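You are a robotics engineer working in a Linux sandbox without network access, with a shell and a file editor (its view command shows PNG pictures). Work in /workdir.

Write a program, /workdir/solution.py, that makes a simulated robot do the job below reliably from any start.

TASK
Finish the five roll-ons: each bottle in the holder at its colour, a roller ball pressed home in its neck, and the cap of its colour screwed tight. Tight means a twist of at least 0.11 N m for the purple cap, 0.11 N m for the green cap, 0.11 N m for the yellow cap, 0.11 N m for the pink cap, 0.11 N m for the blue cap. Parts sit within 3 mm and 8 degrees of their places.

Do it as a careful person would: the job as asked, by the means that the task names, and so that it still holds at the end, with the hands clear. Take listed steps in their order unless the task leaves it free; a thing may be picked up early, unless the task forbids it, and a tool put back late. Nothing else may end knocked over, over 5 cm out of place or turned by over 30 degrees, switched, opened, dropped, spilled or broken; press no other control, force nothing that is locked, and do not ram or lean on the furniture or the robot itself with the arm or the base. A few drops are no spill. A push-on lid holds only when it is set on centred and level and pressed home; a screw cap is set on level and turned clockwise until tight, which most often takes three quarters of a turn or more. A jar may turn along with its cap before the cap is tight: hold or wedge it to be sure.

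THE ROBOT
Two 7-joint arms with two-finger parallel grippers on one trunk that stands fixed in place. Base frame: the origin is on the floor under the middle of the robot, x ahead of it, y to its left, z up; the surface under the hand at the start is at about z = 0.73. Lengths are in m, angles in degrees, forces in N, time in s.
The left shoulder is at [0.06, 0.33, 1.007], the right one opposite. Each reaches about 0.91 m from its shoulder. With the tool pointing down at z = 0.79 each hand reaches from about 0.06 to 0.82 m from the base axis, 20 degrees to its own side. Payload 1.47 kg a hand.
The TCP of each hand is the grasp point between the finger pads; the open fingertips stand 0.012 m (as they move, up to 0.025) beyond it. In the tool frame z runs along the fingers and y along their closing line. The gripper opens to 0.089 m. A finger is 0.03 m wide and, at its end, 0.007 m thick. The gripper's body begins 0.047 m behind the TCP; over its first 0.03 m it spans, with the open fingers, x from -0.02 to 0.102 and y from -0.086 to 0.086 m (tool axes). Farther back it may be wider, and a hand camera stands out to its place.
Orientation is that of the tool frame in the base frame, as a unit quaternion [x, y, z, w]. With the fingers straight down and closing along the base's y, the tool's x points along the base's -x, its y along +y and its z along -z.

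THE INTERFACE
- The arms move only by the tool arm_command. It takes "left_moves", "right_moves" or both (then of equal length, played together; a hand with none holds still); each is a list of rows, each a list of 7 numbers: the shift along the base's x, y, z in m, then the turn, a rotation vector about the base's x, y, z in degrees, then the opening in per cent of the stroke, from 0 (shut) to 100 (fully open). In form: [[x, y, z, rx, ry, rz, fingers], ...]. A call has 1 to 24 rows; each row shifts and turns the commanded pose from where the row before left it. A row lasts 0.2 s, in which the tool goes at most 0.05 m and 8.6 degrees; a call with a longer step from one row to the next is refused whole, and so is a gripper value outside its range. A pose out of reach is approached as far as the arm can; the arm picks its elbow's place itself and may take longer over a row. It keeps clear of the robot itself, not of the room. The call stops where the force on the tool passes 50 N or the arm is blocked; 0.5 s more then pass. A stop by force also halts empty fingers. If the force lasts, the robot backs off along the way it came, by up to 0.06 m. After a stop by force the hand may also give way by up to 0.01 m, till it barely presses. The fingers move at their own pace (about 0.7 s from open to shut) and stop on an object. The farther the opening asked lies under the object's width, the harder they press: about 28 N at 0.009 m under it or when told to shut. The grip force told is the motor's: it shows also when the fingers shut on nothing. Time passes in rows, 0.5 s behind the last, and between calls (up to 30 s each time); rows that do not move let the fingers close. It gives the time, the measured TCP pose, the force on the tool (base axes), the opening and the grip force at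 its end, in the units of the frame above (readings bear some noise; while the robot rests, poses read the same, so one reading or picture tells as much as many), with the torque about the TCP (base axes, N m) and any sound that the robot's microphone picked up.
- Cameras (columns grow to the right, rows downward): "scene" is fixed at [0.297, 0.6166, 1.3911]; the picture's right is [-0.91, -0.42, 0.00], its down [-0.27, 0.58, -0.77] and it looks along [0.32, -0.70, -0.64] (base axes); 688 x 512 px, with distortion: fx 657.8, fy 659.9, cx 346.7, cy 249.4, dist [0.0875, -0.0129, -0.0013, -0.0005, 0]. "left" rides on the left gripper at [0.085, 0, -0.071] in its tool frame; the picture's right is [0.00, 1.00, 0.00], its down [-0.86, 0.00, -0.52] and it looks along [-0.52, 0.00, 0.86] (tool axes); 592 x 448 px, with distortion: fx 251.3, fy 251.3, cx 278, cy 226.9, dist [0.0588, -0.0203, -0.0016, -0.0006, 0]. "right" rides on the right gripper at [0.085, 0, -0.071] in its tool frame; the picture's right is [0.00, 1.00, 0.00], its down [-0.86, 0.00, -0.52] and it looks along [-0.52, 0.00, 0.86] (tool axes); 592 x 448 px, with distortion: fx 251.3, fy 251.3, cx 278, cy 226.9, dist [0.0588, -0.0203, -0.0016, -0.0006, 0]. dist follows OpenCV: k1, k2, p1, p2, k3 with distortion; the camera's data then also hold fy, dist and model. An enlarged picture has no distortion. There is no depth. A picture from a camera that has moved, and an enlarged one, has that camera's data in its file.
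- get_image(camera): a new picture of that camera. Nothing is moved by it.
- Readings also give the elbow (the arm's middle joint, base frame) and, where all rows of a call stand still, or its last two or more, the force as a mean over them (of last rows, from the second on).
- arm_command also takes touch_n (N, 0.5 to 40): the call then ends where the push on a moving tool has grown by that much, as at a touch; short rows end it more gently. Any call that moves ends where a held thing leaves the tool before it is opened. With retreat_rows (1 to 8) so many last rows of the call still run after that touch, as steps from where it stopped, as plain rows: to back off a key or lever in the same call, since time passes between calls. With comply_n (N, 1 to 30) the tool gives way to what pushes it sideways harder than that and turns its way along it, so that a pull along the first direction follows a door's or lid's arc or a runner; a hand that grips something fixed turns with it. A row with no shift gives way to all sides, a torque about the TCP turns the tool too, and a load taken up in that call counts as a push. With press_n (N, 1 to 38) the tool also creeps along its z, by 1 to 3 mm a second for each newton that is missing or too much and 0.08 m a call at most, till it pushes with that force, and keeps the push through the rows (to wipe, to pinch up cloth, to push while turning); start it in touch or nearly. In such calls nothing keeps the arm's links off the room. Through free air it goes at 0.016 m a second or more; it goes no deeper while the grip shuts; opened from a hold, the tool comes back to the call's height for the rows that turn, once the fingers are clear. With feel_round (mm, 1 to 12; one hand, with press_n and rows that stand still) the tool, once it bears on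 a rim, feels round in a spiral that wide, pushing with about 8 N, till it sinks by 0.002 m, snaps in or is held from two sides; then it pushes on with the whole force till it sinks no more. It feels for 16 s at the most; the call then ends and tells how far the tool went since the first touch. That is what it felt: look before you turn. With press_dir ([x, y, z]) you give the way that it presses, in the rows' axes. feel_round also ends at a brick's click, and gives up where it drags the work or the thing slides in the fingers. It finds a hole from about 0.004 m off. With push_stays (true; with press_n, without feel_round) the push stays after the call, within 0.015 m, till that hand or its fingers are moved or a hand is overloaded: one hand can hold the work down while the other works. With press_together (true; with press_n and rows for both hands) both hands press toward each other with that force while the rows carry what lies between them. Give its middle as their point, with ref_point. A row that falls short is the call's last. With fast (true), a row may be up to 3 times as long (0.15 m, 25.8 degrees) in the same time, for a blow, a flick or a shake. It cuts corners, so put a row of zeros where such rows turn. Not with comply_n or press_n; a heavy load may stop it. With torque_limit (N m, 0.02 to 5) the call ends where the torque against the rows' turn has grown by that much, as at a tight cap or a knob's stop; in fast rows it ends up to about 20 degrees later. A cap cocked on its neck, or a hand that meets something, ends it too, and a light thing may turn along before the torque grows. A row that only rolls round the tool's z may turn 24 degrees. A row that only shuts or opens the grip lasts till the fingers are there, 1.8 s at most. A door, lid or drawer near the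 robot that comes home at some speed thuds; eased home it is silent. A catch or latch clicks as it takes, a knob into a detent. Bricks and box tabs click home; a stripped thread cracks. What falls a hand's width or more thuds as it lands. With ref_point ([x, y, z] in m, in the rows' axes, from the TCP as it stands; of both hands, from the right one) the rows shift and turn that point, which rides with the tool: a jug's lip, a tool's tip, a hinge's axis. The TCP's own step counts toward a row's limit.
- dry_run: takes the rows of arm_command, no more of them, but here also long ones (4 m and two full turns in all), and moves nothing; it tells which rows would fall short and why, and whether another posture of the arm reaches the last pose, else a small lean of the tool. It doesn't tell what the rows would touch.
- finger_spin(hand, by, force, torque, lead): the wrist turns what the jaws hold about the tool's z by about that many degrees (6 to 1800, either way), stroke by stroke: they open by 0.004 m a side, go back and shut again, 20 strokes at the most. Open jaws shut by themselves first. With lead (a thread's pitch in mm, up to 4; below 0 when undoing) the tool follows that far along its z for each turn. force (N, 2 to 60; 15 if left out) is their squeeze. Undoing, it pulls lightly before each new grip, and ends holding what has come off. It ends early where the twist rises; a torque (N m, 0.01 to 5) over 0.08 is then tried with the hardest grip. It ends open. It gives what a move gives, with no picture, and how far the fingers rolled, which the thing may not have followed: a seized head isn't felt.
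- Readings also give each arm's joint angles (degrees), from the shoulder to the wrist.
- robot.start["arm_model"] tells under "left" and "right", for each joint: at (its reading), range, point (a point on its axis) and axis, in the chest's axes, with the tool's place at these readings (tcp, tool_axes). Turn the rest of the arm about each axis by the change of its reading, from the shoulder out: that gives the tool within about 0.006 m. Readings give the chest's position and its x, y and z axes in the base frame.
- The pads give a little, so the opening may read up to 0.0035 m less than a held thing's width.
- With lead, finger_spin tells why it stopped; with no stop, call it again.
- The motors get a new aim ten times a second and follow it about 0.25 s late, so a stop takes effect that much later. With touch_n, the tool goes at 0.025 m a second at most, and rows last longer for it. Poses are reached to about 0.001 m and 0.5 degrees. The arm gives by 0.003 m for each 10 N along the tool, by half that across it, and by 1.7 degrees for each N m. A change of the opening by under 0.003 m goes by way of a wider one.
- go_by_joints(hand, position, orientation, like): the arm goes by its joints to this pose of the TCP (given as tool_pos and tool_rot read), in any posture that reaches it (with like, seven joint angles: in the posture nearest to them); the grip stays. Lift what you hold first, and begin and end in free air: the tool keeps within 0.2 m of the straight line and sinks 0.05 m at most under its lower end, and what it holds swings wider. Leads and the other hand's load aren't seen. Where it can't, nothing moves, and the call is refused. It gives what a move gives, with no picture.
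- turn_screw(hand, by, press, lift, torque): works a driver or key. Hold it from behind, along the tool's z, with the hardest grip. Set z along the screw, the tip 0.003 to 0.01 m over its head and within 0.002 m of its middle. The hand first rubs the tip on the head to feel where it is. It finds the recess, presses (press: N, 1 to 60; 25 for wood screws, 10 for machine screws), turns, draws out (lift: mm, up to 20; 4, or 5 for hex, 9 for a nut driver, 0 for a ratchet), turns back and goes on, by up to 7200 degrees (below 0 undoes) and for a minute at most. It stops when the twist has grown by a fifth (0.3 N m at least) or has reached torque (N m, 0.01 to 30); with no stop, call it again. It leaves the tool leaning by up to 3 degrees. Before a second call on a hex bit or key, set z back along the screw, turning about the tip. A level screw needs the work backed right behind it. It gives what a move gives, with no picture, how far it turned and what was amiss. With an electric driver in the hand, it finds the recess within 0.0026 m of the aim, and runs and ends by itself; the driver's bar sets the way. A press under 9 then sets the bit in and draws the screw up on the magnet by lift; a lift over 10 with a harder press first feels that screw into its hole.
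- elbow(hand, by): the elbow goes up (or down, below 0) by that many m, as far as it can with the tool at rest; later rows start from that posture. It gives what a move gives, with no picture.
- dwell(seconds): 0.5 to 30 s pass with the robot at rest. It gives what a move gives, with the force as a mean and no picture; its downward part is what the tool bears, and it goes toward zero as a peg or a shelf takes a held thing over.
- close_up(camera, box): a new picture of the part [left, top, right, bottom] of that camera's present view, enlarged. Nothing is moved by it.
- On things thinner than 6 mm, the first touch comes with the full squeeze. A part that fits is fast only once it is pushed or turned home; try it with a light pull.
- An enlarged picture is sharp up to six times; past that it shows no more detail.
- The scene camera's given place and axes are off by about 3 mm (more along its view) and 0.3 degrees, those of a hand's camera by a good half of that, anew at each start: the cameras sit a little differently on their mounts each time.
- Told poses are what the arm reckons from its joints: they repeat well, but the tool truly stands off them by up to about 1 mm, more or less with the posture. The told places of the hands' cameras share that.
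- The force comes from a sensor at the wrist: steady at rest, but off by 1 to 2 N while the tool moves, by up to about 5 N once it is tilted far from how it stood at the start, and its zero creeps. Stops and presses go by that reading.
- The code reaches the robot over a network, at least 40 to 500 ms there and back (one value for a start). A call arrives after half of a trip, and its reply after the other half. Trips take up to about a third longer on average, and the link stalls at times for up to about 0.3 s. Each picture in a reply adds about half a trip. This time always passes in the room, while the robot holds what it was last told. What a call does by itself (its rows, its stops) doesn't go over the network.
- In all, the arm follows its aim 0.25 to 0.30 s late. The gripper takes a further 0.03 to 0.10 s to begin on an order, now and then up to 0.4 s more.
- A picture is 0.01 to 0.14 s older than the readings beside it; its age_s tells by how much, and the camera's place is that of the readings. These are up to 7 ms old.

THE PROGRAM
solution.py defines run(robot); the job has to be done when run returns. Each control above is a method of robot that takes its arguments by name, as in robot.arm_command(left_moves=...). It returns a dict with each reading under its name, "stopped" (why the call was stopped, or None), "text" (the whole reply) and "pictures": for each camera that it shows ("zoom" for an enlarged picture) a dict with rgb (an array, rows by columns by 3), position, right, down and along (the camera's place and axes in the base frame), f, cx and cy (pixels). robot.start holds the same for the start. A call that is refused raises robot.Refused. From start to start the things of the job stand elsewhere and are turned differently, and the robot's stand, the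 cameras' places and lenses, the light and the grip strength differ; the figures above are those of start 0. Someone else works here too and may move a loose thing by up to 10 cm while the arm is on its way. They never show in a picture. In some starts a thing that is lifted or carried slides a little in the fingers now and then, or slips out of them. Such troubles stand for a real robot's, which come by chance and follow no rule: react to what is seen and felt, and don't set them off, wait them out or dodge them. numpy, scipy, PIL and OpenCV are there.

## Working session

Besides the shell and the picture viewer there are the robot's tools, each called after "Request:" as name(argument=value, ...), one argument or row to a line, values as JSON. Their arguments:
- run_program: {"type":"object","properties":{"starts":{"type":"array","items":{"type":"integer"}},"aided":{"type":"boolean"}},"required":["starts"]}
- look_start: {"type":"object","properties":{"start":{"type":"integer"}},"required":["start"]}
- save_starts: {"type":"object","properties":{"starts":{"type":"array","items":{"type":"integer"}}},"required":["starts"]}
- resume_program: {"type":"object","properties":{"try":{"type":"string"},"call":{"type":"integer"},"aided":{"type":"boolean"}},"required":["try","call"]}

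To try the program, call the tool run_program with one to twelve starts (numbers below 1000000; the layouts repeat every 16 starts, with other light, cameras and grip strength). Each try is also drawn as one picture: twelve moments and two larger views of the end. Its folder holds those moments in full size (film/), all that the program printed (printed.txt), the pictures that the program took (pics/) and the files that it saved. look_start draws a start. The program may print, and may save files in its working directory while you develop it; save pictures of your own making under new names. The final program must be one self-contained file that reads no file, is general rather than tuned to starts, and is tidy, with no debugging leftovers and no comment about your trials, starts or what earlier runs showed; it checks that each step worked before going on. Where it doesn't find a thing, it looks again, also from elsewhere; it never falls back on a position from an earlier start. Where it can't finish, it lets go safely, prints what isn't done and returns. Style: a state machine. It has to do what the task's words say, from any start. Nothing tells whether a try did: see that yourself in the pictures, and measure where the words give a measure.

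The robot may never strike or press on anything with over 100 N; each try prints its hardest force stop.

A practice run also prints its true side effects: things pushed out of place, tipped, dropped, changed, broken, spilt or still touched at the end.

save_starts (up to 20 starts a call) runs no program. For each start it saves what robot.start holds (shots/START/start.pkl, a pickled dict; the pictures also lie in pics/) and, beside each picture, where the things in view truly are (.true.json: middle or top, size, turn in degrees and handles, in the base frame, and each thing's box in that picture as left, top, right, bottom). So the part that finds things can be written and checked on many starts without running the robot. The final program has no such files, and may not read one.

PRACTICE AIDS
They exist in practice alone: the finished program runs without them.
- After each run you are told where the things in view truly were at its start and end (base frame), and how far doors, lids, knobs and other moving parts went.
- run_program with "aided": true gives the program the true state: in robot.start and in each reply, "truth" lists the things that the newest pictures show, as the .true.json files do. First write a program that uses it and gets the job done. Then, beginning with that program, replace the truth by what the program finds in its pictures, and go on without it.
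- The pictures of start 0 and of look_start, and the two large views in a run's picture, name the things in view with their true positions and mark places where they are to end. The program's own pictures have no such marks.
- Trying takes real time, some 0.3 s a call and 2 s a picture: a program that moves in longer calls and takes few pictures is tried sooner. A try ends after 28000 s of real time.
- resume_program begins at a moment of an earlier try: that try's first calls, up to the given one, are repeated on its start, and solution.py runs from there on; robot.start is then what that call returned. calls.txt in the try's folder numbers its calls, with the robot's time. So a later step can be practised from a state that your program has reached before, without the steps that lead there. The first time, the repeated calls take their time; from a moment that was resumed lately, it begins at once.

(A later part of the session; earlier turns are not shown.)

```bash
cd /workdir && sed -n 362,520p runs/022_start86/dev.txt | cut -c1-200
```

```text
[ 488  929.3]     refit roller ball [ 0.7241 -0.0524  0.743 ] yaw 0 tilt 0.0 score 0.96 | err [0.1 0.6 0. ] true yaw 177 tilt 0
[ 488  929.3] GRASP green right
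[ 490  936.5]     arm_command 5  [] [0.7167, -0.0529, 0.7662] [0.3, -0.1, -0.3] 0.0296
[ 492  940.2] CHAOS drop roller ball [ 0.7173 -0.0529  0.8882]
[ 493  941.2]     arm_command   ['heard: thud'] [0.694, -0.0513, 0.8884] [0.3, -0.2, -0.2] 0.0226
[ 494  942.5] RECOVER green right
[ 494  942.5]     let go [165.  -21.1  46.9] w 0.0
[ 495  943.7] SURVEY green right
[ 506  963.2]      elbow [-19.3, -42.5, -5.9, 146.9, -3.9, 75.6, -22.5]
[ 515  976.7]      holder [0.563  0.0236 0.73  ] yaw 60.3 score 0.75 | err [0.  0.6 0. ] true yaw 60 tilt 0
[ 515  976.7]      purple cap [ 0.7579 -0.3313  0.7475] yaw 0 tilt 0.0 score 0.97 | err [0.9 0.7 0.5] true yaw -77 tilt 0
[ 515  976.7]      roller ball [0.5311 0.0492 0.7704] yaw 107 tilt 97.0 score 0.98 | err [-31.9  26.2 -47.6] true yaw -75 tilt 0
[ 515  976.7]      roller ball [ 0.8363 -0.0929  0.743 ] yaw 0 tilt 0.0 score 0.90 | err [-0.7  1.1  0. ] true yaw 60 tilt 0
[ 515  976.7]      roller ball [ 0.7299 -0.0364  0.7384] yaw 72 tilt 97.0 score 0.85 | err [-1.1 -0.4  0.4] true yaw 158 tilt 97
[ 515  976.7]      green cap [ 0.6526 -0.2336  0.7475] yaw 0 tilt 0.0 score 0.76 | err [-0.4 -0.6  0.5] true yaw 101 tilt 0
[ 515  976.7]      yellow cap [ 0.626  -0.1628  0.7475] yaw 0 tilt 0.0 score 0.93 | err [-0.   0.2  0.5] true yaw -70 tilt 0
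[ 515  976.7]      pink cap [ 0.7293 -0.2657  0.7475] yaw 0 tilt 0.0 score 0.90 | err [0.3 0.3 0.5] true yaw 75 tilt 0
[ 515  976.7]      blue cap [ 0.5316 -0.2155  0.7475] yaw 0 tilt 0.0 score 0.81 | err [-0.4 -0.5  0.5] true yaw 72 tilt 0
[ 515  976.7] CHECK green left
[ 519  986.9]      holder [0.5638 0.0232 0.7298] yaw 60.0 score 0.89 | err [ 0.8  0.2 -0.2] true yaw 60 tilt 0
[ 519  986.9]     count 1 [0.83, 0.0, 0.0]
[ 519  986.9]     seated green bottle [ 0.5347 -0.0267  0.7773] yaw 60 tilt 0.0 score 0.93 | err [-0.3  0.3 -0.7] true yaw 60 tilt 0 off [-0.1  0.4 -0.4]
[ 519  986.9] PLAN roller ball right cost 1.7 grip [ 0.8238 -0.0962  0.7651] 15/31 open 0.03 -> blue [0.6105 0.1172 0.8399] 30/31
[ 519  986.9] APPROACH blue left
[ 525 1002.6]     refit roller ball [ 0.837  -0.0937  0.743 ] yaw 0 tilt 0.0 score 0.98 | err [0.  0.3 0. ] true yaw 60 tilt 0
[ 525 1002.6] GRASP blue right
[ 527 1009.6]     arm_command 5  [] [0.825, -0.0966, 0.7652] [0.3, -0.5, -0.3] 0.03
[ 529 1013.5] CARRY blue right
[ 530 1016.8] ALIGN blue right
[ 533 1017.9]     held roller ball [0.6214 0.1233 0.865 ] yaw 15 tilt 0.2 score 0.98 | err [ 0.4  0.3 -0. ] true yaw 75 tilt 1 in hand [-0.8  0.  25.5] w 0.0148
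[ 533 1017.9]      holder [0.5638 0.0231 0.7299] yaw 60.4 score 0.98 | err [ 0.8  0.1 -0.1] true yaw 60 tilt 0
[ 533 1017.9]     seated blue bottle [0.6211 0.1239 0.7781] yaw 60 tilt 0.0 score 0.02 | err [ 0.1 -0.1  0.1] true yaw 60 tilt 0 off [-0.  -0.   0.2]
[ 533 1017.9] SEAT blue right
[ 535 1021.9]     arm_command 5  [] [0.6108, 0.1175, 0.8539] [0.2, -0.3, -0.4] 0.0148
[ 536 1026.5]     arm_command 20 stopped in row 21 (right hand): the force on the tool changed by as much as was asked; the ['heard: snap'] [0.6122, 0.1203, 0.84] [0.0, -0.6, 0.9] 0.0148
[ 536 1026.5]     let go [ 1.8  2.6 -0.2] w 0.0148
[ 538 1029.4] CHECK blue right
[ 543 1040.1]      holder [0.5631 0.0235 0.7304] yaw 60.1 score 0.88 | err [0.1 0.5 0.4] true yaw 60 tilt 0
[ 543 1040.1]     count 2 [0.87, 0.9, 0.0]
[ 543 1040.1]     seated roller ball [0.6212 0.124  0.8183] yaw 60 tilt 0.0 score 0.75 | err [ 0.2 -0.   0.3] true yaw 74 tilt 1 off [ 0.2 -0.  -0.1]
[ 543 1040.1] PLAN roller ball left cost 27.6 grip [0.5263 0.0542 0.7911] 323/12 open 0.041999999999999996 -> None [0.5034 0.2852 0.7591] -39/12
[ 543 1040.1] APPROACH green left
[ 547 1045.6]     refit roller ball [0.541  0.0484 0.7708] yaw 45 tilt 97.0 score 0.02 | err [-22.   25.4 -47.2] true yaw -75 tilt 0
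[ 547 1045.6]   !! Trouble the roller ball is not where it was
[ 547 1045.6] RECOVER green left
[ 547 1045.6] SURVEY green left
[ 566 1076.3]      holder [0.5632 0.0235 0.73  ] yaw 60.3 score 0.80 | err [0.2 0.5 0. ] true yaw 60 tilt 0
[ 566 1076.3]      purple cap [ 0.7575 -0.3315  0.7475] yaw 0 tilt 0.0 score 0.84 | err [0.5 0.5 0.5] true yaw -77 tilt 0
[ 566 1076.3]      roller ball [0.542  0.0624 0.7704] yaw -180 tilt 97.0 score 0.98 | err [-21.   39.4 -47.6] true yaw -75 tilt 0
[ 566 1076.3]      roller ball [ 0.7309 -0.0359  0.7384] yaw 73 tilt 97.0 score 0.91 | err [-0.1  0.1  0.4] true yaw 158 tilt 97
[ 566 1076.3]      green cap [ 0.6521 -0.2342  0.7475] yaw 0 tilt 0.0 score 0.79 | err [-0.9 -1.2  0.5] true yaw 101 tilt 0
[ 566 1076.3]      yellow cap [ 0.6257 -0.1631  0.7475] yaw 0 tilt 0.0 score 0.97 | err [-0.3 -0.1  0.5] true yaw -70 tilt 0
[ 566 1076.3]      pink cap [ 0.7301 -0.2655  0.7475] yaw 0 tilt 0.0 score 0.84 | err [1.1 0.5 0.5] true yaw 75 tilt 0
[ 566 1076.3]      blue cap [ 0.532  -0.2147  0.7475] yaw 0 tilt 0.0 score 0.84 | err [-0.   0.3  0.5] true yaw 72 tilt 0
[ 566 1076.3] PLAN roller ball right cost 26.7 grip [0.5302 0.0694 0.7891] -36/0 open 0.041999999999999996 -> None [0.4322 0.1889 0.7571] 69/0
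[ 566 1076.3] APPROACH green right
[ 570 1087.9]     refit roller ball [0.542  0.0624 0.775 ] yaw 0 tilt 0.0 score 0.00 | err [-21.   39.4 -43. ] true yaw -75 tilt 0
[ 570 1087.9]   !! Trouble the roller ball is not where it was
[ 570 1087.9] RECOVER green right
[ 570 1087.9] SURVEY green right
[ 581 1107.8]      elbow [-13.4, -43.2, -10.3, 147.1, -7.0, 75.8, -18.8]
[ 589 1120.1]      holder [0.5632 0.0235 0.73  ] yaw 60.2 score 0.79 | err [0.2 0.5 0. ] true yaw 60 tilt 0
[ 589 1120.1]      purple cap [ 0.7572 -0.3313  0.7475] yaw 0 tilt 0.0 score 0.91 | err [0.2 0.7 0.5] true yaw -77 tilt 0
[ 589 1120.1]      roller ball [ 0.5723 -0.0287  0.7704] yaw -0 tilt 97.0 score 0.82 | err [  9.3 -51.7 -47.6] true yaw -75 tilt 0
[ 589 1120.1]      roller ball [ 0.4687 -0.0397  0.7704] yaw 107 tilt 97.0 score 0.84 | err [-37.3  38.3 -47.6] true yaw -20 tilt 3
[ 589 1120.1]      green cap [ 0.6523 -0.2333  0.7475] yaw 0 tilt 0.0 score 0.77 | err [-0.7 -0.3  0.5] true yaw 101 tilt 0
[ 589 1120.1]      yellow cap [ 0.6254 -0.1637  0.7475] yaw 0 tilt 0.0 score 0.91 | err [-0.6 -0.7  0.5] true yaw -70 tilt 0
[ 589 1120.1]      pink cap [ 0.7298 -0.2657  0.7475] yaw 0 tilt 0.0 score 0.95 | err [0.8 0.3 0.5] true yaw 75 tilt 0
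[ 589 1120.1]      blue cap [ 0.5315 -0.2159  0.7475] yaw 0 tilt 0.0 score 0.84 | err [-0.5 -0.9  0.5] true yaw 72 tilt 0
[ 589 1120.1] PLAN roller ball left cost 21.9 grip [ 0.4645 -0.0264  0.7891] 287/0 open 0.03 -> None [0.4984 0.2935 0.7571] -75/0
[ 589 1120.1] APPROACH green left
[ 593 1132.3]     refit roller ball [ 0.4814 -0.0425  0.7384] yaw -93 tilt 97.0 score 0.04 | err [-24.6  35.5 -79.6] true yaw -20 tilt 3
[ 593 1132.3]   !! Trouble the roller ball is not where it was
[ 593 1132.3] RECOVER green left
[ 593 1132.3] SURVEY green left
[ 604 1151.8]      elbow [-13.6, -42.7, -10.2, 146.7, -6.8, 76.0, -19.7]
[ 612 1163.9]      holder [0.5631 0.0236 0.73  ] yaw 60.3 score 0.76 | err [0.1 0.6 0. ] true yaw 60 tilt 0
[ 612 1163.9]      purple cap [ 0.7577 -0.3315  0.7475] yaw 0 tilt 0.0 score 0.97 | err [0.7 0.5 0.5] true yaw -77 tilt 0
[ 612 1163.9]      roller ball [0.5996 0.1697 0.7704] yaw 92 tilt 97.0 score 0.96 | err [-21.4  45.7 -47.6] true yaw 74 tilt 1
[ 612 1163.9]      roller ball [ 0.7301 -0.036   0.7384] yaw 74 tilt 97.0 score 0.86 | err [-0.9  0.   0.4] true yaw 158 tilt 97
[ 612 1163.9]      green cap [ 0.6529 -0.2336  0.7475] yaw 0 tilt 0.0 score 0.79 | err [-0.1 -0.6  0.5] true yaw 101 tilt 0
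[ 612 1163.9]      yellow cap [ 0.6255 -0.1632  0.7475] yaw 0 tilt 0.0 score 0.92 | err [-0.5 -0.2  0.5] true yaw -70 tilt 0
[ 612 1163.9]      pink cap [ 0.7291 -0.2659  0.7475] yaw 0 tilt 0.0 score 0.91 | err [0.1 0.1 0.5] true yaw 75 tilt 0
[ 612 1163.9]      blue cap [ 0.5315 -0.2155  0.7475] yaw 0 tilt 0.0 score 0.82 | err [-0.5 -0.5  0.5] true yaw 72 tilt 0
[ 612 1163.9] PLAN roller ball left cost 16.3 grip [0.5989 0.1878 0.7891] 272/59 open 0.03 -> None [0.4581 0.2386 0.7586] 345/-38
[ 612 1163.9] APPROACH green right
[ 617 1181.9]     refit roller ball [0.5996 0.1697 0.775 ] yaw 0 tilt 0.0 score 0.00 | err [-21.4  45.7 -43. ] true yaw 74 tilt 1
[ 617 1181.9]   !! Trouble the roller ball is not where it was
[ 617 1181.9] RECOVER green left
[ 617 1181.9] SURVEY green left
[ 628 1202.4]      elbow [-4.1, -44.4, -17.2, 146.5, -12.2, 77.1, -13.8]
[ 636 1214.2]      holder [0.5633 0.0236 0.73  ] yaw 60.2 score 0.79 | err [0.3 0.6 0. ] true yaw 60 tilt 0
[ 636 1214.2]      purple cap [ 0.7574 -0.3313  0.7475] yaw 0 tilt 0.0 score 0.83 | err [0.4 0.7 0.5] true yaw -77 tilt 0
[ 636 1214.2]      roller ball [ 0.7303 -0.0365  0.7384] yaw 73 tilt 97.0 score 0.90 | err [-0.7 -0.5  0.4] true yaw 158 tilt 97
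[ 636 1214.2]      roller ball [0.8261 0.0073 0.743 ] yaw 0 tilt 0.0 score 0.86 | err [-0.9  0.3  0. ] true yaw 115 tilt 0
[ 636 1214.2]      green cap [ 0.6522 -0.2339  0.7475] yaw 0 tilt 0.0 score 0.82 | err [-0.8 -0.9  0.5] true yaw 101 tilt 0
[ 636 1214.2]      yellow cap [ 0.6256 -0.1631  0.7475] yaw 0 tilt 0.0 score 0.97 | err [-0.4 -0.1  0.5] true yaw -70 tilt 0
[ 636 1214.2]      pink cap [ 0.7299 -0.2654  0.7475] yaw 0 tilt 0.0 score 0.86 | err [0.9 0.6 0.5] true yaw 75 tilt 0
[ 636 1214.2]      blue cap [ 0.5321 -0.2145  0.7475] yaw 0 tilt 0.0 score 0.82 | err [0.1 0.5 0.5] true yaw 72 tilt 0
[ 636 1214.2] PLAN roller ball right cost 3.9 grip [0.8115 0.0033 0.7641] 15/37 open 0.03 -> pink [0.577  0.074  0.8391] 0/37
[ 636 1214.2] APPROACH pink right
[ 640 1226.6]     refit roller ball [0.8266 0.0072 0.743 ] yaw 0 tilt 0.0 score 0.97 | err [-0.4  0.2  0. ] true yaw 115 tilt 0
[ 640 1226.6] GRASP pink right
[ 642 1234.1]     arm_command 5  [] [0.812, 0.0028, 0.7649] [0.5, -0.2, -0.2] 0.03
[ 644 1237.8] CHAOS drop roller ball [0.8121 0.0031 0.8864]
[ 645 1239.7]     arm_command   ['heard: thud'] [0.8211, 0.0132, 0.8867] [0.4, -0.4, -0.5] 0.0226
[ 646 1241.1] RECOVER pink right
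[ 646 1241.1]     let go [244.1 -60.8  47.5] w 0.0
[ 647 1242.6] SURVEY pink right
[ 658 1262.7]      elbow [-2.3, -44.7, -18.5, 146.5, -13.3, 77.1, -12.6]
[ 666 1274.9]      holder [0.5632 0.0236 0.73  ] yaw 60.1 score 0.79 | err [0.2 0.6 0. ] true yaw 60 tilt 0
[ 666 1274.9]      purple cap [ 0.7571 -0.3314  0.7475] yaw 0 tilt 0.0 score 0.92 | err [0.1 0.6 0.5] true yaw -77 tilt 0
[ 666 1274.9]      roller ball [ 0.5758 -0.0277  0.7704] yaw -97 tilt 97.0 score 0.89 | err [ 12.8 -50.7 -47.6] true yaw -75 tilt 0
[ 666 1274.9]      roller ball [ 0.7305 -0.036   0.7384] yaw 72 tilt 97.0 score 0.86 | err [-0.5 -0.   0.4] true yaw 158 tilt 97
[ 666 1274.9]      green cap [ 0.6522 -0.2332  0.7475] yaw 0 tilt 0.0 score 0.77 | err [-0.8 -0.2  0.5] true yaw 101 tilt 0
[ 666 1274.9]      yellow cap [ 0.6255 -0.1636  0.7475] yaw 0 tilt 0.0 score 0.92 | err [-0.5 -0.6  0.5] true yaw -70 tilt 0
[ 666 1274.9]      pink cap [ 0.7297 -0.2657  0.7475] yaw 0 tilt 0.0 score 0.96 | err [0.7 0.3 0.5] true yaw 75 tilt 0
[ 666 1274.9]      blue cap [ 0.5317 -0.2156  0.7475] yaw 0 tilt 0.0 score 0.86 | err [-0.3 -0.6  0.5] true yaw 72 tilt 0
[ 666 1274.9] CHECK pink left
[ 670 1285.3]      holder [0.5634 0.0234 0.73  ] yaw 60.1 score 0.92 | err [ 0.4  0.4 -0. ] true yaw 60 tilt 0
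[ 670 1285.3]     count 1 [0.97, 0.01, 0.0]
[ 670 1285.3]     seated pink bottle [0.5926 0.0737 0.7777] yaw 60 tilt 0.0 score 0.87 | err [-0.4  0.7 -0.3] true yaw -120 tilt 0 off [ 0.3  0.  -0.3]
[ 670 1285.3] PLAN roller ball left cost 26.6 grip [ 0.5851 -0.037   0.7891] -37/0 open 0.045 -> None [0.5184 0.28   0.7571] -30/0
[ 670 1285.3] APPROACH green left
[ 674 1291.1]     refit roller ball [ 0.5758 -0.0277  0.775 ] yaw 0 tilt 0.0 score 0.00 | err [ 12.8 -50.7 -43. ] true yaw -75 tilt 0
[ 674 1291.1]   !! Trouble the roller ball is not where it was
[ 674 1291.1] RECOVER green left
[ 674 1291.1] SURVEY green left
[ 685 1310.5]      elbow [-5.1, -44.2, -16.4, 146.6, -11.5, 77.0, -14.4]
[ 693 1322.7]      holder [0.5631 0.0235 0.73  ] yaw 60.3 score 0.76 | err [0.1 0.5 0. ] true yaw 60 tilt 0
[ 693 1322.7]      purple cap [ 0.7577 -0.3314  0.7475] yaw 0 tilt 0.0 score 0.96 | err [0.7 0.6 0.5] true yaw -77 tilt 0
[ 693 1322.7]      roller ball [ 0.7303 -0.036   0.7384] yaw 72 tilt 97.0 score 0.83 | err [-0.7  0.   0.4] true yaw 158 tilt 97
[ 693 1322.7]      roller ball [0.5307 0.0493 0.7704] yaw 107 tilt 97.0 score 0.78 | err [-32.3  26.3 -47.6] true yaw -75 tilt 0
[ 693 1322.7]      green cap [ 0.6525 -0.2339  0.7475] yaw 0 tilt 0.0 score 0.82 | err [-0.5 -0.9  0.5] true yaw 101 tilt 0
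[ 693 1322.7]      yellow cap [ 0.6255 -0.1636  0.7475] yaw 0 tilt 0.0 score 0.90 | err [-0.5 -0.6  0.5] true yaw -70 tilt 0
[ 693 1322.7]      pink cap [ 0.7294 -0.2657  0.7475] yaw 0 tilt 0.0 score 0.92 | err [0.4 0.3 0.5] true yaw 75 tilt 0
[ 693 1322.7]      blue cap [ 0.5314 -0.216   0.7475] yaw 0 tilt 0.0 score 0.80 | err [-0.6 -1.   0.5] true yaw 72 tilt 0
[ 693 1322.7] PLAN roller ball left cost 19.2 grip [0.5254 0.0666 0.7891] 287/59 open 0.03 -> None [0.4581 0.2386 0.7586] 345/-38
[ 693 1322.7] APPROACH green right
[ 695 1335.6]      elbow [-7.2, -43.7, -14.5, 146.7, -10.6, 76.6, -15.5]
[ 700 1343.0]     refit roller ball [0.5307 0.0493 0.743 ] yaw 0 tilt 0.0 score -0.00 | err [-32.3  26.3 -75. ] true yaw -75 tilt 0
[ 700 1343.0]   !! Trouble the roller ball is not where it was
[ 700 1343.0] RECOVER green left
[ 700 1343.0] SURVEY green left
[ 711 1363.4]      elbow [-8.3, -43.6, -14.0, 146.8, -10.0, 76.4, -16.2]
[ 719 1375.0]      holder [0.5632 0.0235 0.73  ] yaw 60.3 score 0.78 | err [0.2 0.5 0. ] true yaw 60 tilt 0
[ 719 1375.0]      purple cap [ 0.7576 -0.3313  0.7475] yaw 0 tilt 0.0 score 0.84 | err [0.6 0.7 0.5] true yaw -77 tilt 0
[ 719 1375.0]      roller ball [ 0.7308 -0.0353  0.7384] yaw 74 tilt 97.0 score 0.90 | err [-0.2  0.7  0.4] true yaw 158 tilt 97
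[ 719 1375.0]      roller ball [ 0.8357 -0.0134  0.7384] yaw -65 tilt 97.0 score 0.87 | err [-0.3  0.6  0.4] true yaw -109 tilt 97
[ 719 1375.0]      green cap [ 0.6522 -0.2341  0.7475] yaw 0 tilt 0.0 score 0.79 | err [-0.8 -1.1  0.5] true yaw 101 tilt 0
[ 719 1375.0]      yellow cap [ 0.6258 -0.1629  0.7475] yaw 0 tilt 0.0 score 0.96 | err [-0.2  0.1  0.5] true yaw -70 tilt 0
[ 719 1375.0]      pink cap [ 0.7301 -0.2654  0.7475] yaw 0 tilt 0.0 score 0.86 | err [1.1 0.6 0.5] true yaw 75 tilt 0
[ 719 1375.0]      blue cap [ 0.532  -0.2145  0.7475] yaw 0 tilt 0.0 score 0.82 | err [0.  0.5 0.5] true yaw 72 tilt 0
[ 719 1375.0] PLAN roller ball right cost 31.4 grip [ 0.7262 -0.0336  0.7591] 362/12 open 0.044 -> None [0.433  0.1744 0.7591] 18/12
[ 719 1375.0] APPROACH green right
[ 723 1387.2]     refit roller ball [ 0.7309 -0.0361  0.7384] yaw 68 tilt 97.0 score 0.90 | err [-0.1 -0.1  0.4] true yaw 158 tilt 97
[ 723 1387.2] PLAN roller ball right cost 32.5 grip [ 0.8338 -0.0158  0.76  ] 13/36 open 0.044 -> None [ 0.573  -0.3199  0.76  ] -42/36
[ 723 1387.2] APPROACH green right
[ 727 1393.0]     refit roller ball [ 0.8363 -0.014   0.7384] yaw -67 tilt 97.0 score 0.94 | err [ 0.3 -0.   0.4] true yaw -109 tilt 97
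```

```bash
cd /workdir && cat dev/s4*.py dev/s6*.py
```

```text
# ---------------------------------------------------------------------------- finding things

CELL = 0.002
GRID_X, GRID_Y = np.arange(0.2, 1.0, CELL), np.arange(-0.6, 0.66, CELL)
GRID = np.dstack(np.meshgrid(GRID_X, GRID_Y, indexing="ij"))
NEAR_EDGE = 0.26  # nothing is looked for closer to the robot than this
BOARD_SLOPE = 2.0
LYING_PITCH = {"bottle": 90, "ball": 97, "cap": 90}
HOLES = {"holder": ("bottle", POCKET_PITCH), "rack": ("ball", RACK_PITCH)}
SUNK = {"bottle": 0.020, "ball": BALL_STEM, "cap": 0.0}  # how deep a part stands in its hole
GOOD_MATCH = {"bottle": 0.33, "ball": 0.45, "cap": 0.5, "holder": 0.5, "rack": 0.3}
DOUBT = 0.2  # taken off a find's match for each time that it has come to nothing


def cell(points):
    index = np.round((np.asarray(points)[..., :2] - (GRID_X[0], GRID_Y[0])) / CELL).astype(int)
    return np.clip(index[..., 0], 0, len(GRID_X) - 1), np.clip(index[..., 1], 0, len(GRID_Y) - 1)


def heights(things):
    """For each cell of the grid, the height of the table or of the highest of these things."""
    result = np.full(GRID.shape[:2], TABLE, np.float32)
    for piece in sorted((p for thing in things for p in thing.pieces), key=lambda p: p[:, 2].max()):
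        corners = ((piece[:, 1::-1] - (GRID_Y[0], GRID_X[0])) / CELL * 16).round().astype(np.int32)
        cv2.fillConvexPoly(result, cv2.convexHull(corners), float(piece[:, 2].max()), shift=4)
    return result


def votes(views, name, level):
    """For each cell, how much the pictures agree that it holds this class at that height."""
    points = np.dstack([GRID, np.broadcast_to(level, GRID.shape[:2])]).astype(np.float32)
    total, weight = np.zeros(GRID.shape[:2], np.float32), 1e-3
    for view in views:
        pixels = view.project(points)
        seen = view.read(view.clear, pixels) / np.maximum(view.depth(points), 0.05)
        total, weight = total + seen * view.read(view.map(name), pixels), weight + seen
    return (total / weight).astype(np.float32)


def blur(image, radius):
    return cv2.GaussianBlur(image, (0, 0), radius / CELL)


def peaks(image, count, least):
    found = np.argwhere((image >= cv2.dilate(image, np.ones((11, 11)))) & (image > least))
    found = found[np.argsort(-image[tuple(found.T)])][:count]
    return [GRID[i, j] for i, j in found]


def best_placement(terms):
    """The place and yaw at which a pattern of (map, offset) terms sums highest."""
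    best = (-np.inf, None, None)
    for yaw in range(0, 360, 3):
        total = 0
        for image, offset in terms:
            steps = np.round(turn("z", yaw)[:2, :2] @ offset / (2 * CELL)).astype(int)
            total = total + np.roll(image[::2, ::2], -steps, (0, 1))
        if total.max() > best[0]:
            best = (total.max(), GRID[::2, ::2][np.unravel_index(total.argmax(), total.shape)], yaw)
    return best[1:]


def holder_guesses(views, known):
    """Rough poses of the holder. Its marks are read when it is first seen."""
    top = TABLE + HOLDER_SIZE[2]
    marks, body = blur(votes(views, "colour", top), 0.004), blur(votes(views, "white", top), 0.004)
    along = (np.arange(5) - 2) * POCKET_PITCH
    xy, yaw = best_placement([(marks, (x, PATCH_Y)) for x in along]
                             + [(0.5 * body, (x, -PATCH_Y)) for x in along]
                             + [(-0.5 * body, (x, y)) for x in along[::2] for y in (-0.05, 0.05)])
    if known:
        return [standing("holder", known.colour, *pose)
                for pose in ((known.p, TABLE, known.yaw), (xy, TABLE, yaw), (xy, TABLE, yaw + 180))]
    holder = standing("holder", None, xy, TABLE, yaw)
    spots = cell(holder.world([patch(index).mean(0) for index in range(5)]))
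    reading = np.array([blur(votes(views, colour, top), 0.004)[spots] for colour in COLOURS])
    order = max(itertools.permutations(range(5)), key=lambda order: reading[order, range(5)].sum())
    holder.colour = [COLOURS[index] for index in order]
    return [holder]


def find_rack(views):
    wood = blur(votes(views, "brown", TABLE + RACK_SIZE[2]), 0.004)
    along = (np.arange(6) - 2.5) * 0.04
    xy, yaw = best_placement([(wood, (x, y)) for x in along for y in (-0.01, 0.01)]
                             + [(-wood, (x, y)) for x in along for y in (-0.033, 0.033)]
                             + [(-2 * wood, (x, 0)) for x in (-0.122, 0.122)])
    rack = standing("rack", None, xy, TABLE, yaw)
    rack = fit(rack, views, on_floor(rack), (0.01, 0.006, 0.004))
    return rack if rack.score > GOOD_MATCH["rack"] else None


def likely_places(kind, colour, views, floor):
    """A map that is high where such a part may be, whichever way up."""
    if kind == "ball":
        white = votes(views, "ball", floor + 0.009)
        return blur(white, 0.004) - 1.5 * blur(white, 0.014)
    if kind == "cap":
        return blur(votes(views, colour, floor + 0.013), 0.006)
    label = blur(votes(views, colour, floor + 0.015) + votes(views, colour, floor + 0.025), 0.005)
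    glass = blur(votes(views, "glass", floor + 0.008) + votes(views, "glass", floor + 0.05), 0.008)
    return np.sqrt(label * glass * blur(votes(views, colour + " bottle", floor + 0.015), 0.008)) / 2


def settle(kind, colour, xy, views, fixtures):
    """The pose, standing or fallen, in which such a part near xy best explains the pictures."""
    level, sunk = float(heights(fixtures)[cell(xy)]), 0.0
    views = [view for view in views if view.shows(np.r_[xy, level + 0.01])]
    views = sorted(views, key=lambda view: -view.scale(np.r_[xy, level]))[:4]
    for fixture in fixtures:
        takes, pitch = HOLES[fixture.kind]
        holes = fixture.world(box((np.arange(5) - 2) * pitch, (0,), (0,)))
        if kind == takes and min(gap(hole, xy) for hole in holes) < 0.009:
            sunk = SUNK[kind]

    def best(guesses):
        return best_fit(fit(guess, views, on_floor(guess), (0.008, 0.005, 0.003)) for guess in guesses)

    def lie(middle, yaw):
        return resting(kind, colour, middle, level, yaw, LYING_PITCH[kind])

    yaws = (0, 30, 60) if kind == "bottle" else (0,)
    upright = best(standing(kind, colour, xy, level - sunk, yaw, sunk) for yaw in yaws)
    fallen = best(lie(xy, yaw) for yaw in range(0, 360, 45))
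    fallen = best(lie(fallen.middle + fallen.axis * shift * LENGTH[kind], fallen.yaw + half)
                  for shift in (0, -0.2, 0.2) for half in (0, 180))
    if kind == "bottle":
        on_its_neck = best([resting(kind, colour, upright.p, level, upright.yaw, 180)])
        if on_its_neck.score > max(upright.score, fallen.score) + 0.12:
            return on_its_neck
    return fallen if fallen.score > upright.score + 0.02 else upright


def right_way_round(cap, views):
    """The cap, end for end if the pictures say so: its open end is dark inside a lighter rim."""
    evidence = 0.0
    for view in (view for view in views if view.shows(cap.middle)):
        seen = fit(cap, [view], [slide(axis, 0.002) for axis in view.axes[:2]], (0.003, 0.002))
        for sign, end in ((1, seen), (-1, seen.flipped())):
            rings = end.world(lathe((0.0112, 0), (0.008, 0)))
            rim, inside = view.read(view.tones[2], view.project(rings)).reshape(2, -1)
            weight = ramp(view.facing(end.p, -end.axis), 0.4, 0.7) * view.shows(rings).all()
            evidence += sign * weight * (min(np.median(rim - inside), 0.6) - 0.3)
    return cap.flipped() if evidence < -0.03 else cap


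def strangers(views, things):
    """Heights of whatever else stands about: the space that no picture shows to be empty."""
    empty = []
    for view in views:
        known = view.cover([piece for thing in things for piece in thing.pieces], 4)
        bare = (cv2.blur(view.map("table"), (3, 3)) > 0.6) | known
        bare = cv2.morphologyEx(bare.astype(np.uint8), cv2.MORPH_OPEN, np.ones((7, 7)))
        _, labels, stats, _ = cv2.connectedComponentsWithStats(bare, connectivity=4)
        empty.append((bare * (stats[labels, cv2.CC_STAT_AREA] > 600) * view.clear).astype(np.float32))
    coarse = GRID[::2, ::2]
    result, solid = np.full(coarse.shape[:2], TABLE, np.float32), coarse[..., 0] > NEAR_EDGE
    for z in TABLE + np.arange(0.004, 0.27, 0.008):
        points = np.c_[coarse[solid], np.full(solid.sum(), z)]
        seen = np.max([view.read(image, view.project(points)) for view, image in zip(views, empty)], axis=0)
        solid[solid] = seen < 0.9
        result[solid] = z + 0.004
    result = cv2.resize(result, GRID.shape[1::-1], interpolation=cv2.INTER_NEAREST)
    board = boards([view.without(things) for view in views], result > TABLE + 0.1)
    slope = TABLE + BOARD_SLOPE * CELL * np.cumsum(board, axis=0)
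    return np.where(board, np.minimum(slope, TABLE + 0.27), result).astype(np.float32)


def boards(views, tall):
    """The cells under the instruction boards, which lean away at the back.

    A board shows as something tall and wide or, in light that gives it the table's hue, by its long pale foot.
    """
    pale = cv2.blur(votes(views, "pale", TABLE), (5, 3))
    foot = pale - np.roll(pale, 8, axis=0) > 0.035
    found = [cv2.morphologyEx((mask & (GRID[..., 0] > 0.7)).astype(np.uint8), cv2.MORPH_OPEN, np.ones(size))
             for mask, size in ((tall, (9, 41)), (foot, (1, 61)))]
    return cv2.dilate(np.maximum.accumulate(np.maximum(*found), axis=0), np.ones((5, 5))) > 0


def bare(view, point, radius=0.003):
    """Whether the picture, as far as it shows that place, has nothing but table there."""
    spots = point + box(*[np.linspace(-radius, radius, 7)] * 2, (0,))
    table = view.read(view.map("table"), view.project(spots[view.shows(spots)]))
    return table.sum() >= 0.8 * len(table)


def shiny_top(ball, view):
    """Whether a close picture shows the mirroring steel ball on this white part."""
    centre = ball.world((0, 0, 0.022))
    spots = centre + box(*[np.linspace(-0.003, 0.003, 9)] * 2, (0,)) @ view.axes
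    light = view.read(view.tones[2], view.project(spots))
    return ball.lying or np.ptp(np.percentile(light, (5, 95))) > 0.3


def likeness(part, views):
    """How much the place of a seated part has that part's own look in the pictures, 0 to 1."""
    pixels = [np.zeros(1)]
    for view in views:
        pieces = labels(part, view) if part.kind == "bottle" else SHAPES[part.kind]
        pieces = pieces[1:2] if part.kind == "ball" else pieces  # its flange, which hides the dark neck
        pixels.append(view.map(part.colour or "ball")[view.cover(map(part.world, pieces)) & (view.clear > 0.9)])
    return np.concatenate(pixels).mean()


def lookalikes(kind, fixtures):
    """The fixtures that such a part does not stand out from: a ball is as white as the holder."""
    return [fixture for fixture in fixtures if (kind, fixture.kind) == ("ball", "holder")]


def find_parts(views, wanted, fixtures, seated, doubts):
    """Looks for the wanted (kind, colour) parts all over the table; of two alike, the nearer to the holder wins."""
    floor = heights(fixtures)
    taken = cv2.dilate((heights(seated) > TABLE).astype(np.uint8), np.ones((7, 7))) > 0
    zone = (GRID[..., 0] > NEAR_EDGE) & (GRID[..., 0] < 0.93) & ~taken
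    parts = []
    for kind, colour in dict.fromkeys(wanted):
        count = wanted.count((kind, colour))
        seen = [view.without(lookalikes(kind, fixtures)) for view in views]
        spots = peaks(likely_places(kind, colour, seen, floor) * zone, count + (8 if kind == "ball" else 3), 0.1)
        guesses = [settle(kind, colour, xy, seen, fixtures) for xy in spots]
        for guess in guesses:
            guess.score -= DOUBT * sum(gap(guess.middle, doubt.middle) < 0.012 for doubt in doubts)
        for guess in sorted(guesses, key=lambda guess: 0.4 * gap(guess.middle, fixtures[0].p) - guess.score):
            apart = all(gap(guess.middle, part.middle) > 0.012 for part in parts if part.kind == kind)
            if count and apart and guess.score > GOOD_MATCH[kind]:
                parts.append(guess)
                count -= 1
    return parts


# ---------------------------------------------------------------------------- the scene

# Heights over a pocket's floor: of each part's base when it is home, and of what it passes on its way there.
HOME = {"bottle": 0.0, "ball": 0.063, "cap": 0.0585}
RIM = {"bottle": 0.020, "ball": 0.072, "cap": 0.089}
LIKENESS = {"bottle": 0.18, "ball": 0.35, "cap": 0.6}  # above which a seated part counts as seen
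CLOSE_MATCH = {"bottle": 0.3, "ball": 0.6, "cap": 0.55, "holder": 0.5}
GRIP_SPARES, RELEASE_SPARE = (0.015, 0.008), 0.010
DETOUR = 15  # the cost of setting a part down on the way


@dataclass
class Plan:
    """Who takes a part how, and where to: into a colour's pocket or, without one, onto the table."""
    cost: float
    hand: str
    part: Thing
    grip: Pose
    opening: float = None
    release: Pose = None
    colour: str = None


def cheapest(plans):
    """The plans that can be done, the cheapest first."""
    return sorted((plan for plan in plans if np.isfinite(plan.cost)), key=lambda plan: plan.cost)


class Scene:
    """What is known to be where, and the ways to move it."""

    def __init__(self):
        self.holder = self.rack = None
        self.loose = []
        self.filled = dict.fromkeys(COLOURS, 0)  # how many parts each pocket has
        self.fast = set()  # (kind, colour) of the parts that are pressed home or screwed tight
        self.doubts = []  # finds that came to nothing
        self.barred = []  # hands and poses that did not work
        self.strangers = heights([])
        self.overhead = Room(self.strangers)

    def seat(self, kind, colour):
        """The part as it is to sit at that colour."""
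        return Thing(kind, None if kind == "ball" else colour, pocket(self.holder, colour) + UP * HOME[kind],
                     turn("z", self.holder.yaw), SUNK[kind])

    def stack(self, colour):
        return [self.seat(kind, colour) for kind in KINDS[:self.filled[colour]]]

    def seated(self, but=None):
        return [part for colour in COLOURS if colour != but for part in self.stack(colour)]

    @property
    def fixtures(self):
        return [thing for thing in (self.holder, self.rack) if thing]

    def room(self, part=None, colour=None):
        """The room that is left by everything but this part and this colour's stack."""
        things = self.fixtures + self.seated(but=colour) + [other for other in self.loose if other is not part]
        return Room(np.maximum(self.strangers, heights(things)))

    def survey(self, views):
        """Finds everything anew in these pictures of the whole table."""
        self.loose = []
        holder = best_fit(fit_together(self.sights(guess, views), on_floor(guess), (0.01, 0.006, 0.004))
                          for guess in holder_guesses(views, self.holder))
        if holder.score < GOOD_MATCH["holder"]:
            raise Trouble("the holder is not to be seen")
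        self.holder, self.rack = holder, find_rack(views)
        wanted = [(kind, None if kind == "ball" else colour)
                  for colour in COLOURS for kind in KINDS[self.filled[colour]:]]
        self.loose = find_parts(views, wanted, self.fixtures, self.seated(), self.doubts)
        self.loose = [right_way_round(part, self.unblocked(part, views)) if part.kind == "cap" else part
                      for part in self.loose]
        self.strangers = strangers(views, self.fixtures + self.seated() + self.loose)
        self.overhead = Room(self.strangers)

    def unblocked(self, thing, views, masked=()):
        """The views without the masked things and without the parts that may stand before this one."""
        others = [other for other in self.seated() + self.loose if gap(other.middle, thing.middle) > 0.006]
        return [view.without([*masked, *(other for other in others
                                         if view.depth(other.middle) < view.depth(thing.middle))]) for view in views]

    def refit(self, part, views):
        """The loose part as these close pictures show it."""
        views = self.unblocked(part, views, lookalikes(part.kind, self.fixtures))
        found = settle(part.kind, part.colour, part.middle[:2], views, self.fixtures)
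        if part.kind == "cap":
            found = right_way_round(found.flipped() if found.axis @ part.axis < 0 else found, views)
        return fit(found, views, on_floor(found), (0.0015, 0.001), sharp=True)

    def changed(self, view, point):
        """Whether the picture shows bare table where something near the point was last seen."""
        spots = [part.middle for part in self.loose] + [pocket(self.holder, colour) for colour in COLOURS]
        return any(gap(spot, point) < 0.17 and view.shows(spot) and bare(view, spot) for spot in spots)

    def block(self, spot):
        """Notes that something unknown stands at this spot."""
        near = np.hypot(*np.moveaxis(GRID - spot[:2], 2, 0)) < 0.03
        self.strangers[near] = np.maximum(self.strangers[near], TABLE + LENGTH["bottle"])

    def sights(self, holder, views, held=()):
        """The holder at this pose and the parts in it, each with its own unblocked views."""
        scene = copy.copy(self)
        scene.holder = holder
        sights = [(holder, [view.without([*held, *scene.seated(), *self.loose]) for view in views])]
        for colour in COLOURS:
            stack = scene.stack(colour)
            sights += [(part, scene.unblocked(part, views, [*held, *stack[index + 1:]]))
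                       for index, part in enumerate(stack)
                       if part.kind == "bottle" or (part.kind == "cap" and ("cap", colour) in self.fast)]
        return sights

    def refit_holder(self, views, held=()):
        """Fits the holder, with what is in it, to close pictures; the arm's readings may be a little off."""
        holder = standing("holder", self.holder.colour, self.holder.p, TABLE, self.holder.yaw)
        slack = [slide((1, 0, 0), 0.002), slide((0, 1, 0), 0.002), pivot(UP, 0.4)]
        moved = fit_together(self.sights(holder, views, held), on_floor(holder), (0.014, 0.01, 0.006, 0.004))
        stayed, moved = (fit_together(self.sights(guess, views, held), slack, (0.003, 0.002))
                         for guess in (holder, moved))
        holder = moved if moved.score > stayed.score + 0.04 else stayed
        holder = fit_together(self.sights(holder, views, held), [*slack, slide(UP, 0.0004)], (0.0015, 0.001), True)
        if max(holder.score, match(self.sights(holder, views, held)[:1])) < CLOSE_MATCH["holder"]:
            raise Trouble("the holder is not where it was")
        self.holder = holder

    def refit_seated(self, kind, colour, views, held=(), rise=0.0002):
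        """The part in this colour's stack as close pictures show it; it may stand higher by about rise."""
        part = self.seat(kind, colour)
        views = self.unblocked(part, views, [*held, *self.stack(colour)[KINDS.index(kind) + 1:]])
        freedoms = [slide((1, 0, 0), 0.0006), slide((0, 1, 0), 0.0006), slide(UP, rise)]
        freedoms += [pivot(UP, 2)] * (kind == "bottle")
        part = best_fit(fit(part.at(part.p + UP * start), views, freedoms, (0.004, 0.002)) for start in (0, rise))
        return fit(part, views, freedoms, (0.0015, 0.001), sharp=True)

    def count(self, colour, views):
        """How many parts close pictures show in this colour's stack."""
        parts = [self.seat(kind, colour) for kind in KINDS]
        bottle, ball, cap = (likeness(part, self.unblocked(part, views)) > LIKENESS[part.kind] for part in parts)
        return 0 if not bottle else 3 if cap else 2 if ball else 1

    def allowed(self, hand, pose):
        return not any(hand == who and pose.near(barred, 0.02, 20) for who, barred in self.barred)

    def taking(self, room, hand, part, grips, cost):
        """A plan that leads nowhere yet, with the easiest of these grips; they all span the part alike."""
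        grips = [grip for grip in grips if self.allowed(hand, grip)]
        openings = [min(span(grip.take(part)) + spare, STROKE) for grip in grips[:1] for spare in GRIP_SPARES]
        extra, grip, opening = room.easiest(hand, grips, WIDTH[part.kind], openings)
        return Plan(cost + extra, hand, part, grip, opening)

    def releasing(self, room, hand, held, places, yaws, tilt):
        """Cost and pose of the easiest way to set the held part on one of these places."""
        poses = [placing(held, place, yaw, tilt) for place in places for yaw in yaws]
        poses = [pose for pose in poses if self.allowed(hand, pose)]
        return room.easiest(hand, poses, WIDTH[held.kind], [span(held) + RELEASE_SPARE])[:2]

    def onto(self, plan, room, places, yaws, tilt):
        """The plan, carried on to setting its part on one of these places."""
        cost, release = self.releasing(room, plan.hand, plan.grip.take(plan.part), places, yaws, tilt)
        return replace(plan, cost=plan.cost + cost, release=release)

    def upright_plans(self, part, room):
        """The best grip on a standing part for each hand and tilt."""
        for hand, tilt in itertools.product(HANDS, TILTS):
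            yield from cheapest(self.taking(room, hand, part, upright_grips(part, tilt, aside),
                                            tilt / 20 + 1.5 * (aside != 0)) for aside in ASIDES)[:1]

    def plans(self, parts, colours):
        """Ways to bring one of these parts home, or at least nearer to that."""
        rooms, plans = cache(lambda colour: self.room(colour=colour)), []
        for part in parts:
            room = self.room(part)
            if not part.upright:
                plans += self.righting_plans(part, room) if part.lying else self.laying_plans(part, room)
                continue
            for plan, colour in itertools.product(self.upright_plans(part, room), colours):
                seat = self.seat(part.kind, colour)
                free = all(other is part or gap(other.middle, seat.p) > 0.02 for other in self.loose)
                if free and part.colour in (None, colour):
                    plans.append(self.onto(replace(plan, colour=colour), rooms(colour), [seat.p], grip_yaws(seat),
                                           plan.grip.tilt))
        return cheapest(plans)

    def relay_plans(self, part):
        """Ways to set a standing part down on a free spot between the hands."""
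        room = self.room(part)
        spots = [spot for spot in room.free_spots() if gap(spot, part.middle) > 0.06]
        return cheapest(self.onto(replace(plan, cost=plan.cost + 20 * gap(spot, (0.5, 0))), room, [spot], ANY_YAW,
                                  plan.grip.tilt) for plan in self.upright_plans(part, room) for spot in spots)

    def berths(self, part, room):
        """Ways for the part to lie on a free spot so that it can be stood up, each with its cost."""
        flat = resting(part.kind, part.colour, part.p, TABLE, 0, LYING_PITCH[part.kind])
        held, berths = righting_grip(flat).take(flat), []
        for hand, spot, first in itertools.product(HANDS, room.free_spots(), range(0, 360, 45)):
            yaws = range(first, first + 45, 15)
            cost, grip = self.releasing(room, hand, held, [spot], yaws, RIGHTING_TILT[part.kind])
            if grip:
                berths.append((cost, grip.hold(held)))
        return berths

    def to_berths(self, plans, part, room, tilt=None):
        """The plans, carried on to laying the part so that it can be stood up."""
        for plan, (cost, laid) in itertools.product(plans, self.berths(part, room)):
            level = replace(plan.grip, yaw=0, tilt=tilt or plan.grip.tilt)
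            yaw = laid.yaw - level.hold(plan.grip.take(part)).yaw
            place = np.r_[laid.middle[:2], TABLE]
            yield self.onto(replace(plan, cost=plan.cost + cost), room, [place], [yaw], level.tilt)

    def laying_plans(self, part, room):
        """Ways to lay a part down that stands on its head."""
        plans = cheapest(self.taking(room, hand, part, laying_grips(part), DETOUR) for hand in HANDS)
        tilt = RIGHTING_TILT[part.kind]
        yield from self.to_berths(plans, part, room, tilt)
        for plan in plans:
            yield self.onto(replace(plan, cost=plan.cost + DETOUR), room, room.free_spots(), ANY_YAW, tilt)

    def righting_plans(self, part, room):
        """Ways to stand a lying part up, or else to lay it where that can be done."""
        slanting, grips = righting_grip(part), list(moving_grips(part))
        for hand in HANDS:
            for plan in cheapest([self.taking(room, hand, part, [slanting], DETOUR)]):
                yield self.onto(plan, room, room.free_spots(), ANY_YAW, standing_tilt(slanting.take(part)))
            plans = cheapest(self.taking(room, hand, part, [grip], DETOUR + 5 + cost) for cost, grip in grips)
            yield from self.to_berths(plans[:5], part, room)

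    def over(self, colour, arm, turned):
        """Hand and pose for working straight down on this colour's stack: near the arm's yaw, or turned from it."""
        def cost(hand, pose):
            turning = abs(wrap(pose.yaw - arm.pose.yaw))
            return (strain(hand, pose) + strain(hand, pose.cruising(0.04)) + (hand != arm.hand) + turning / 200
                    + 10 * (turned and turning < 70) + 100 * (not self.allowed(hand, pose)))

        top = self.seat("cap", colour).world((0, 0, GRIP_AT["cap"]))
        options = [(hand, pinching(top, yaw, 0, WIDTH["cap"])) for hand in HANDS for yaw in range(0, 360, 10)]
        return min(options, key=lambda option: cost(*option))
```

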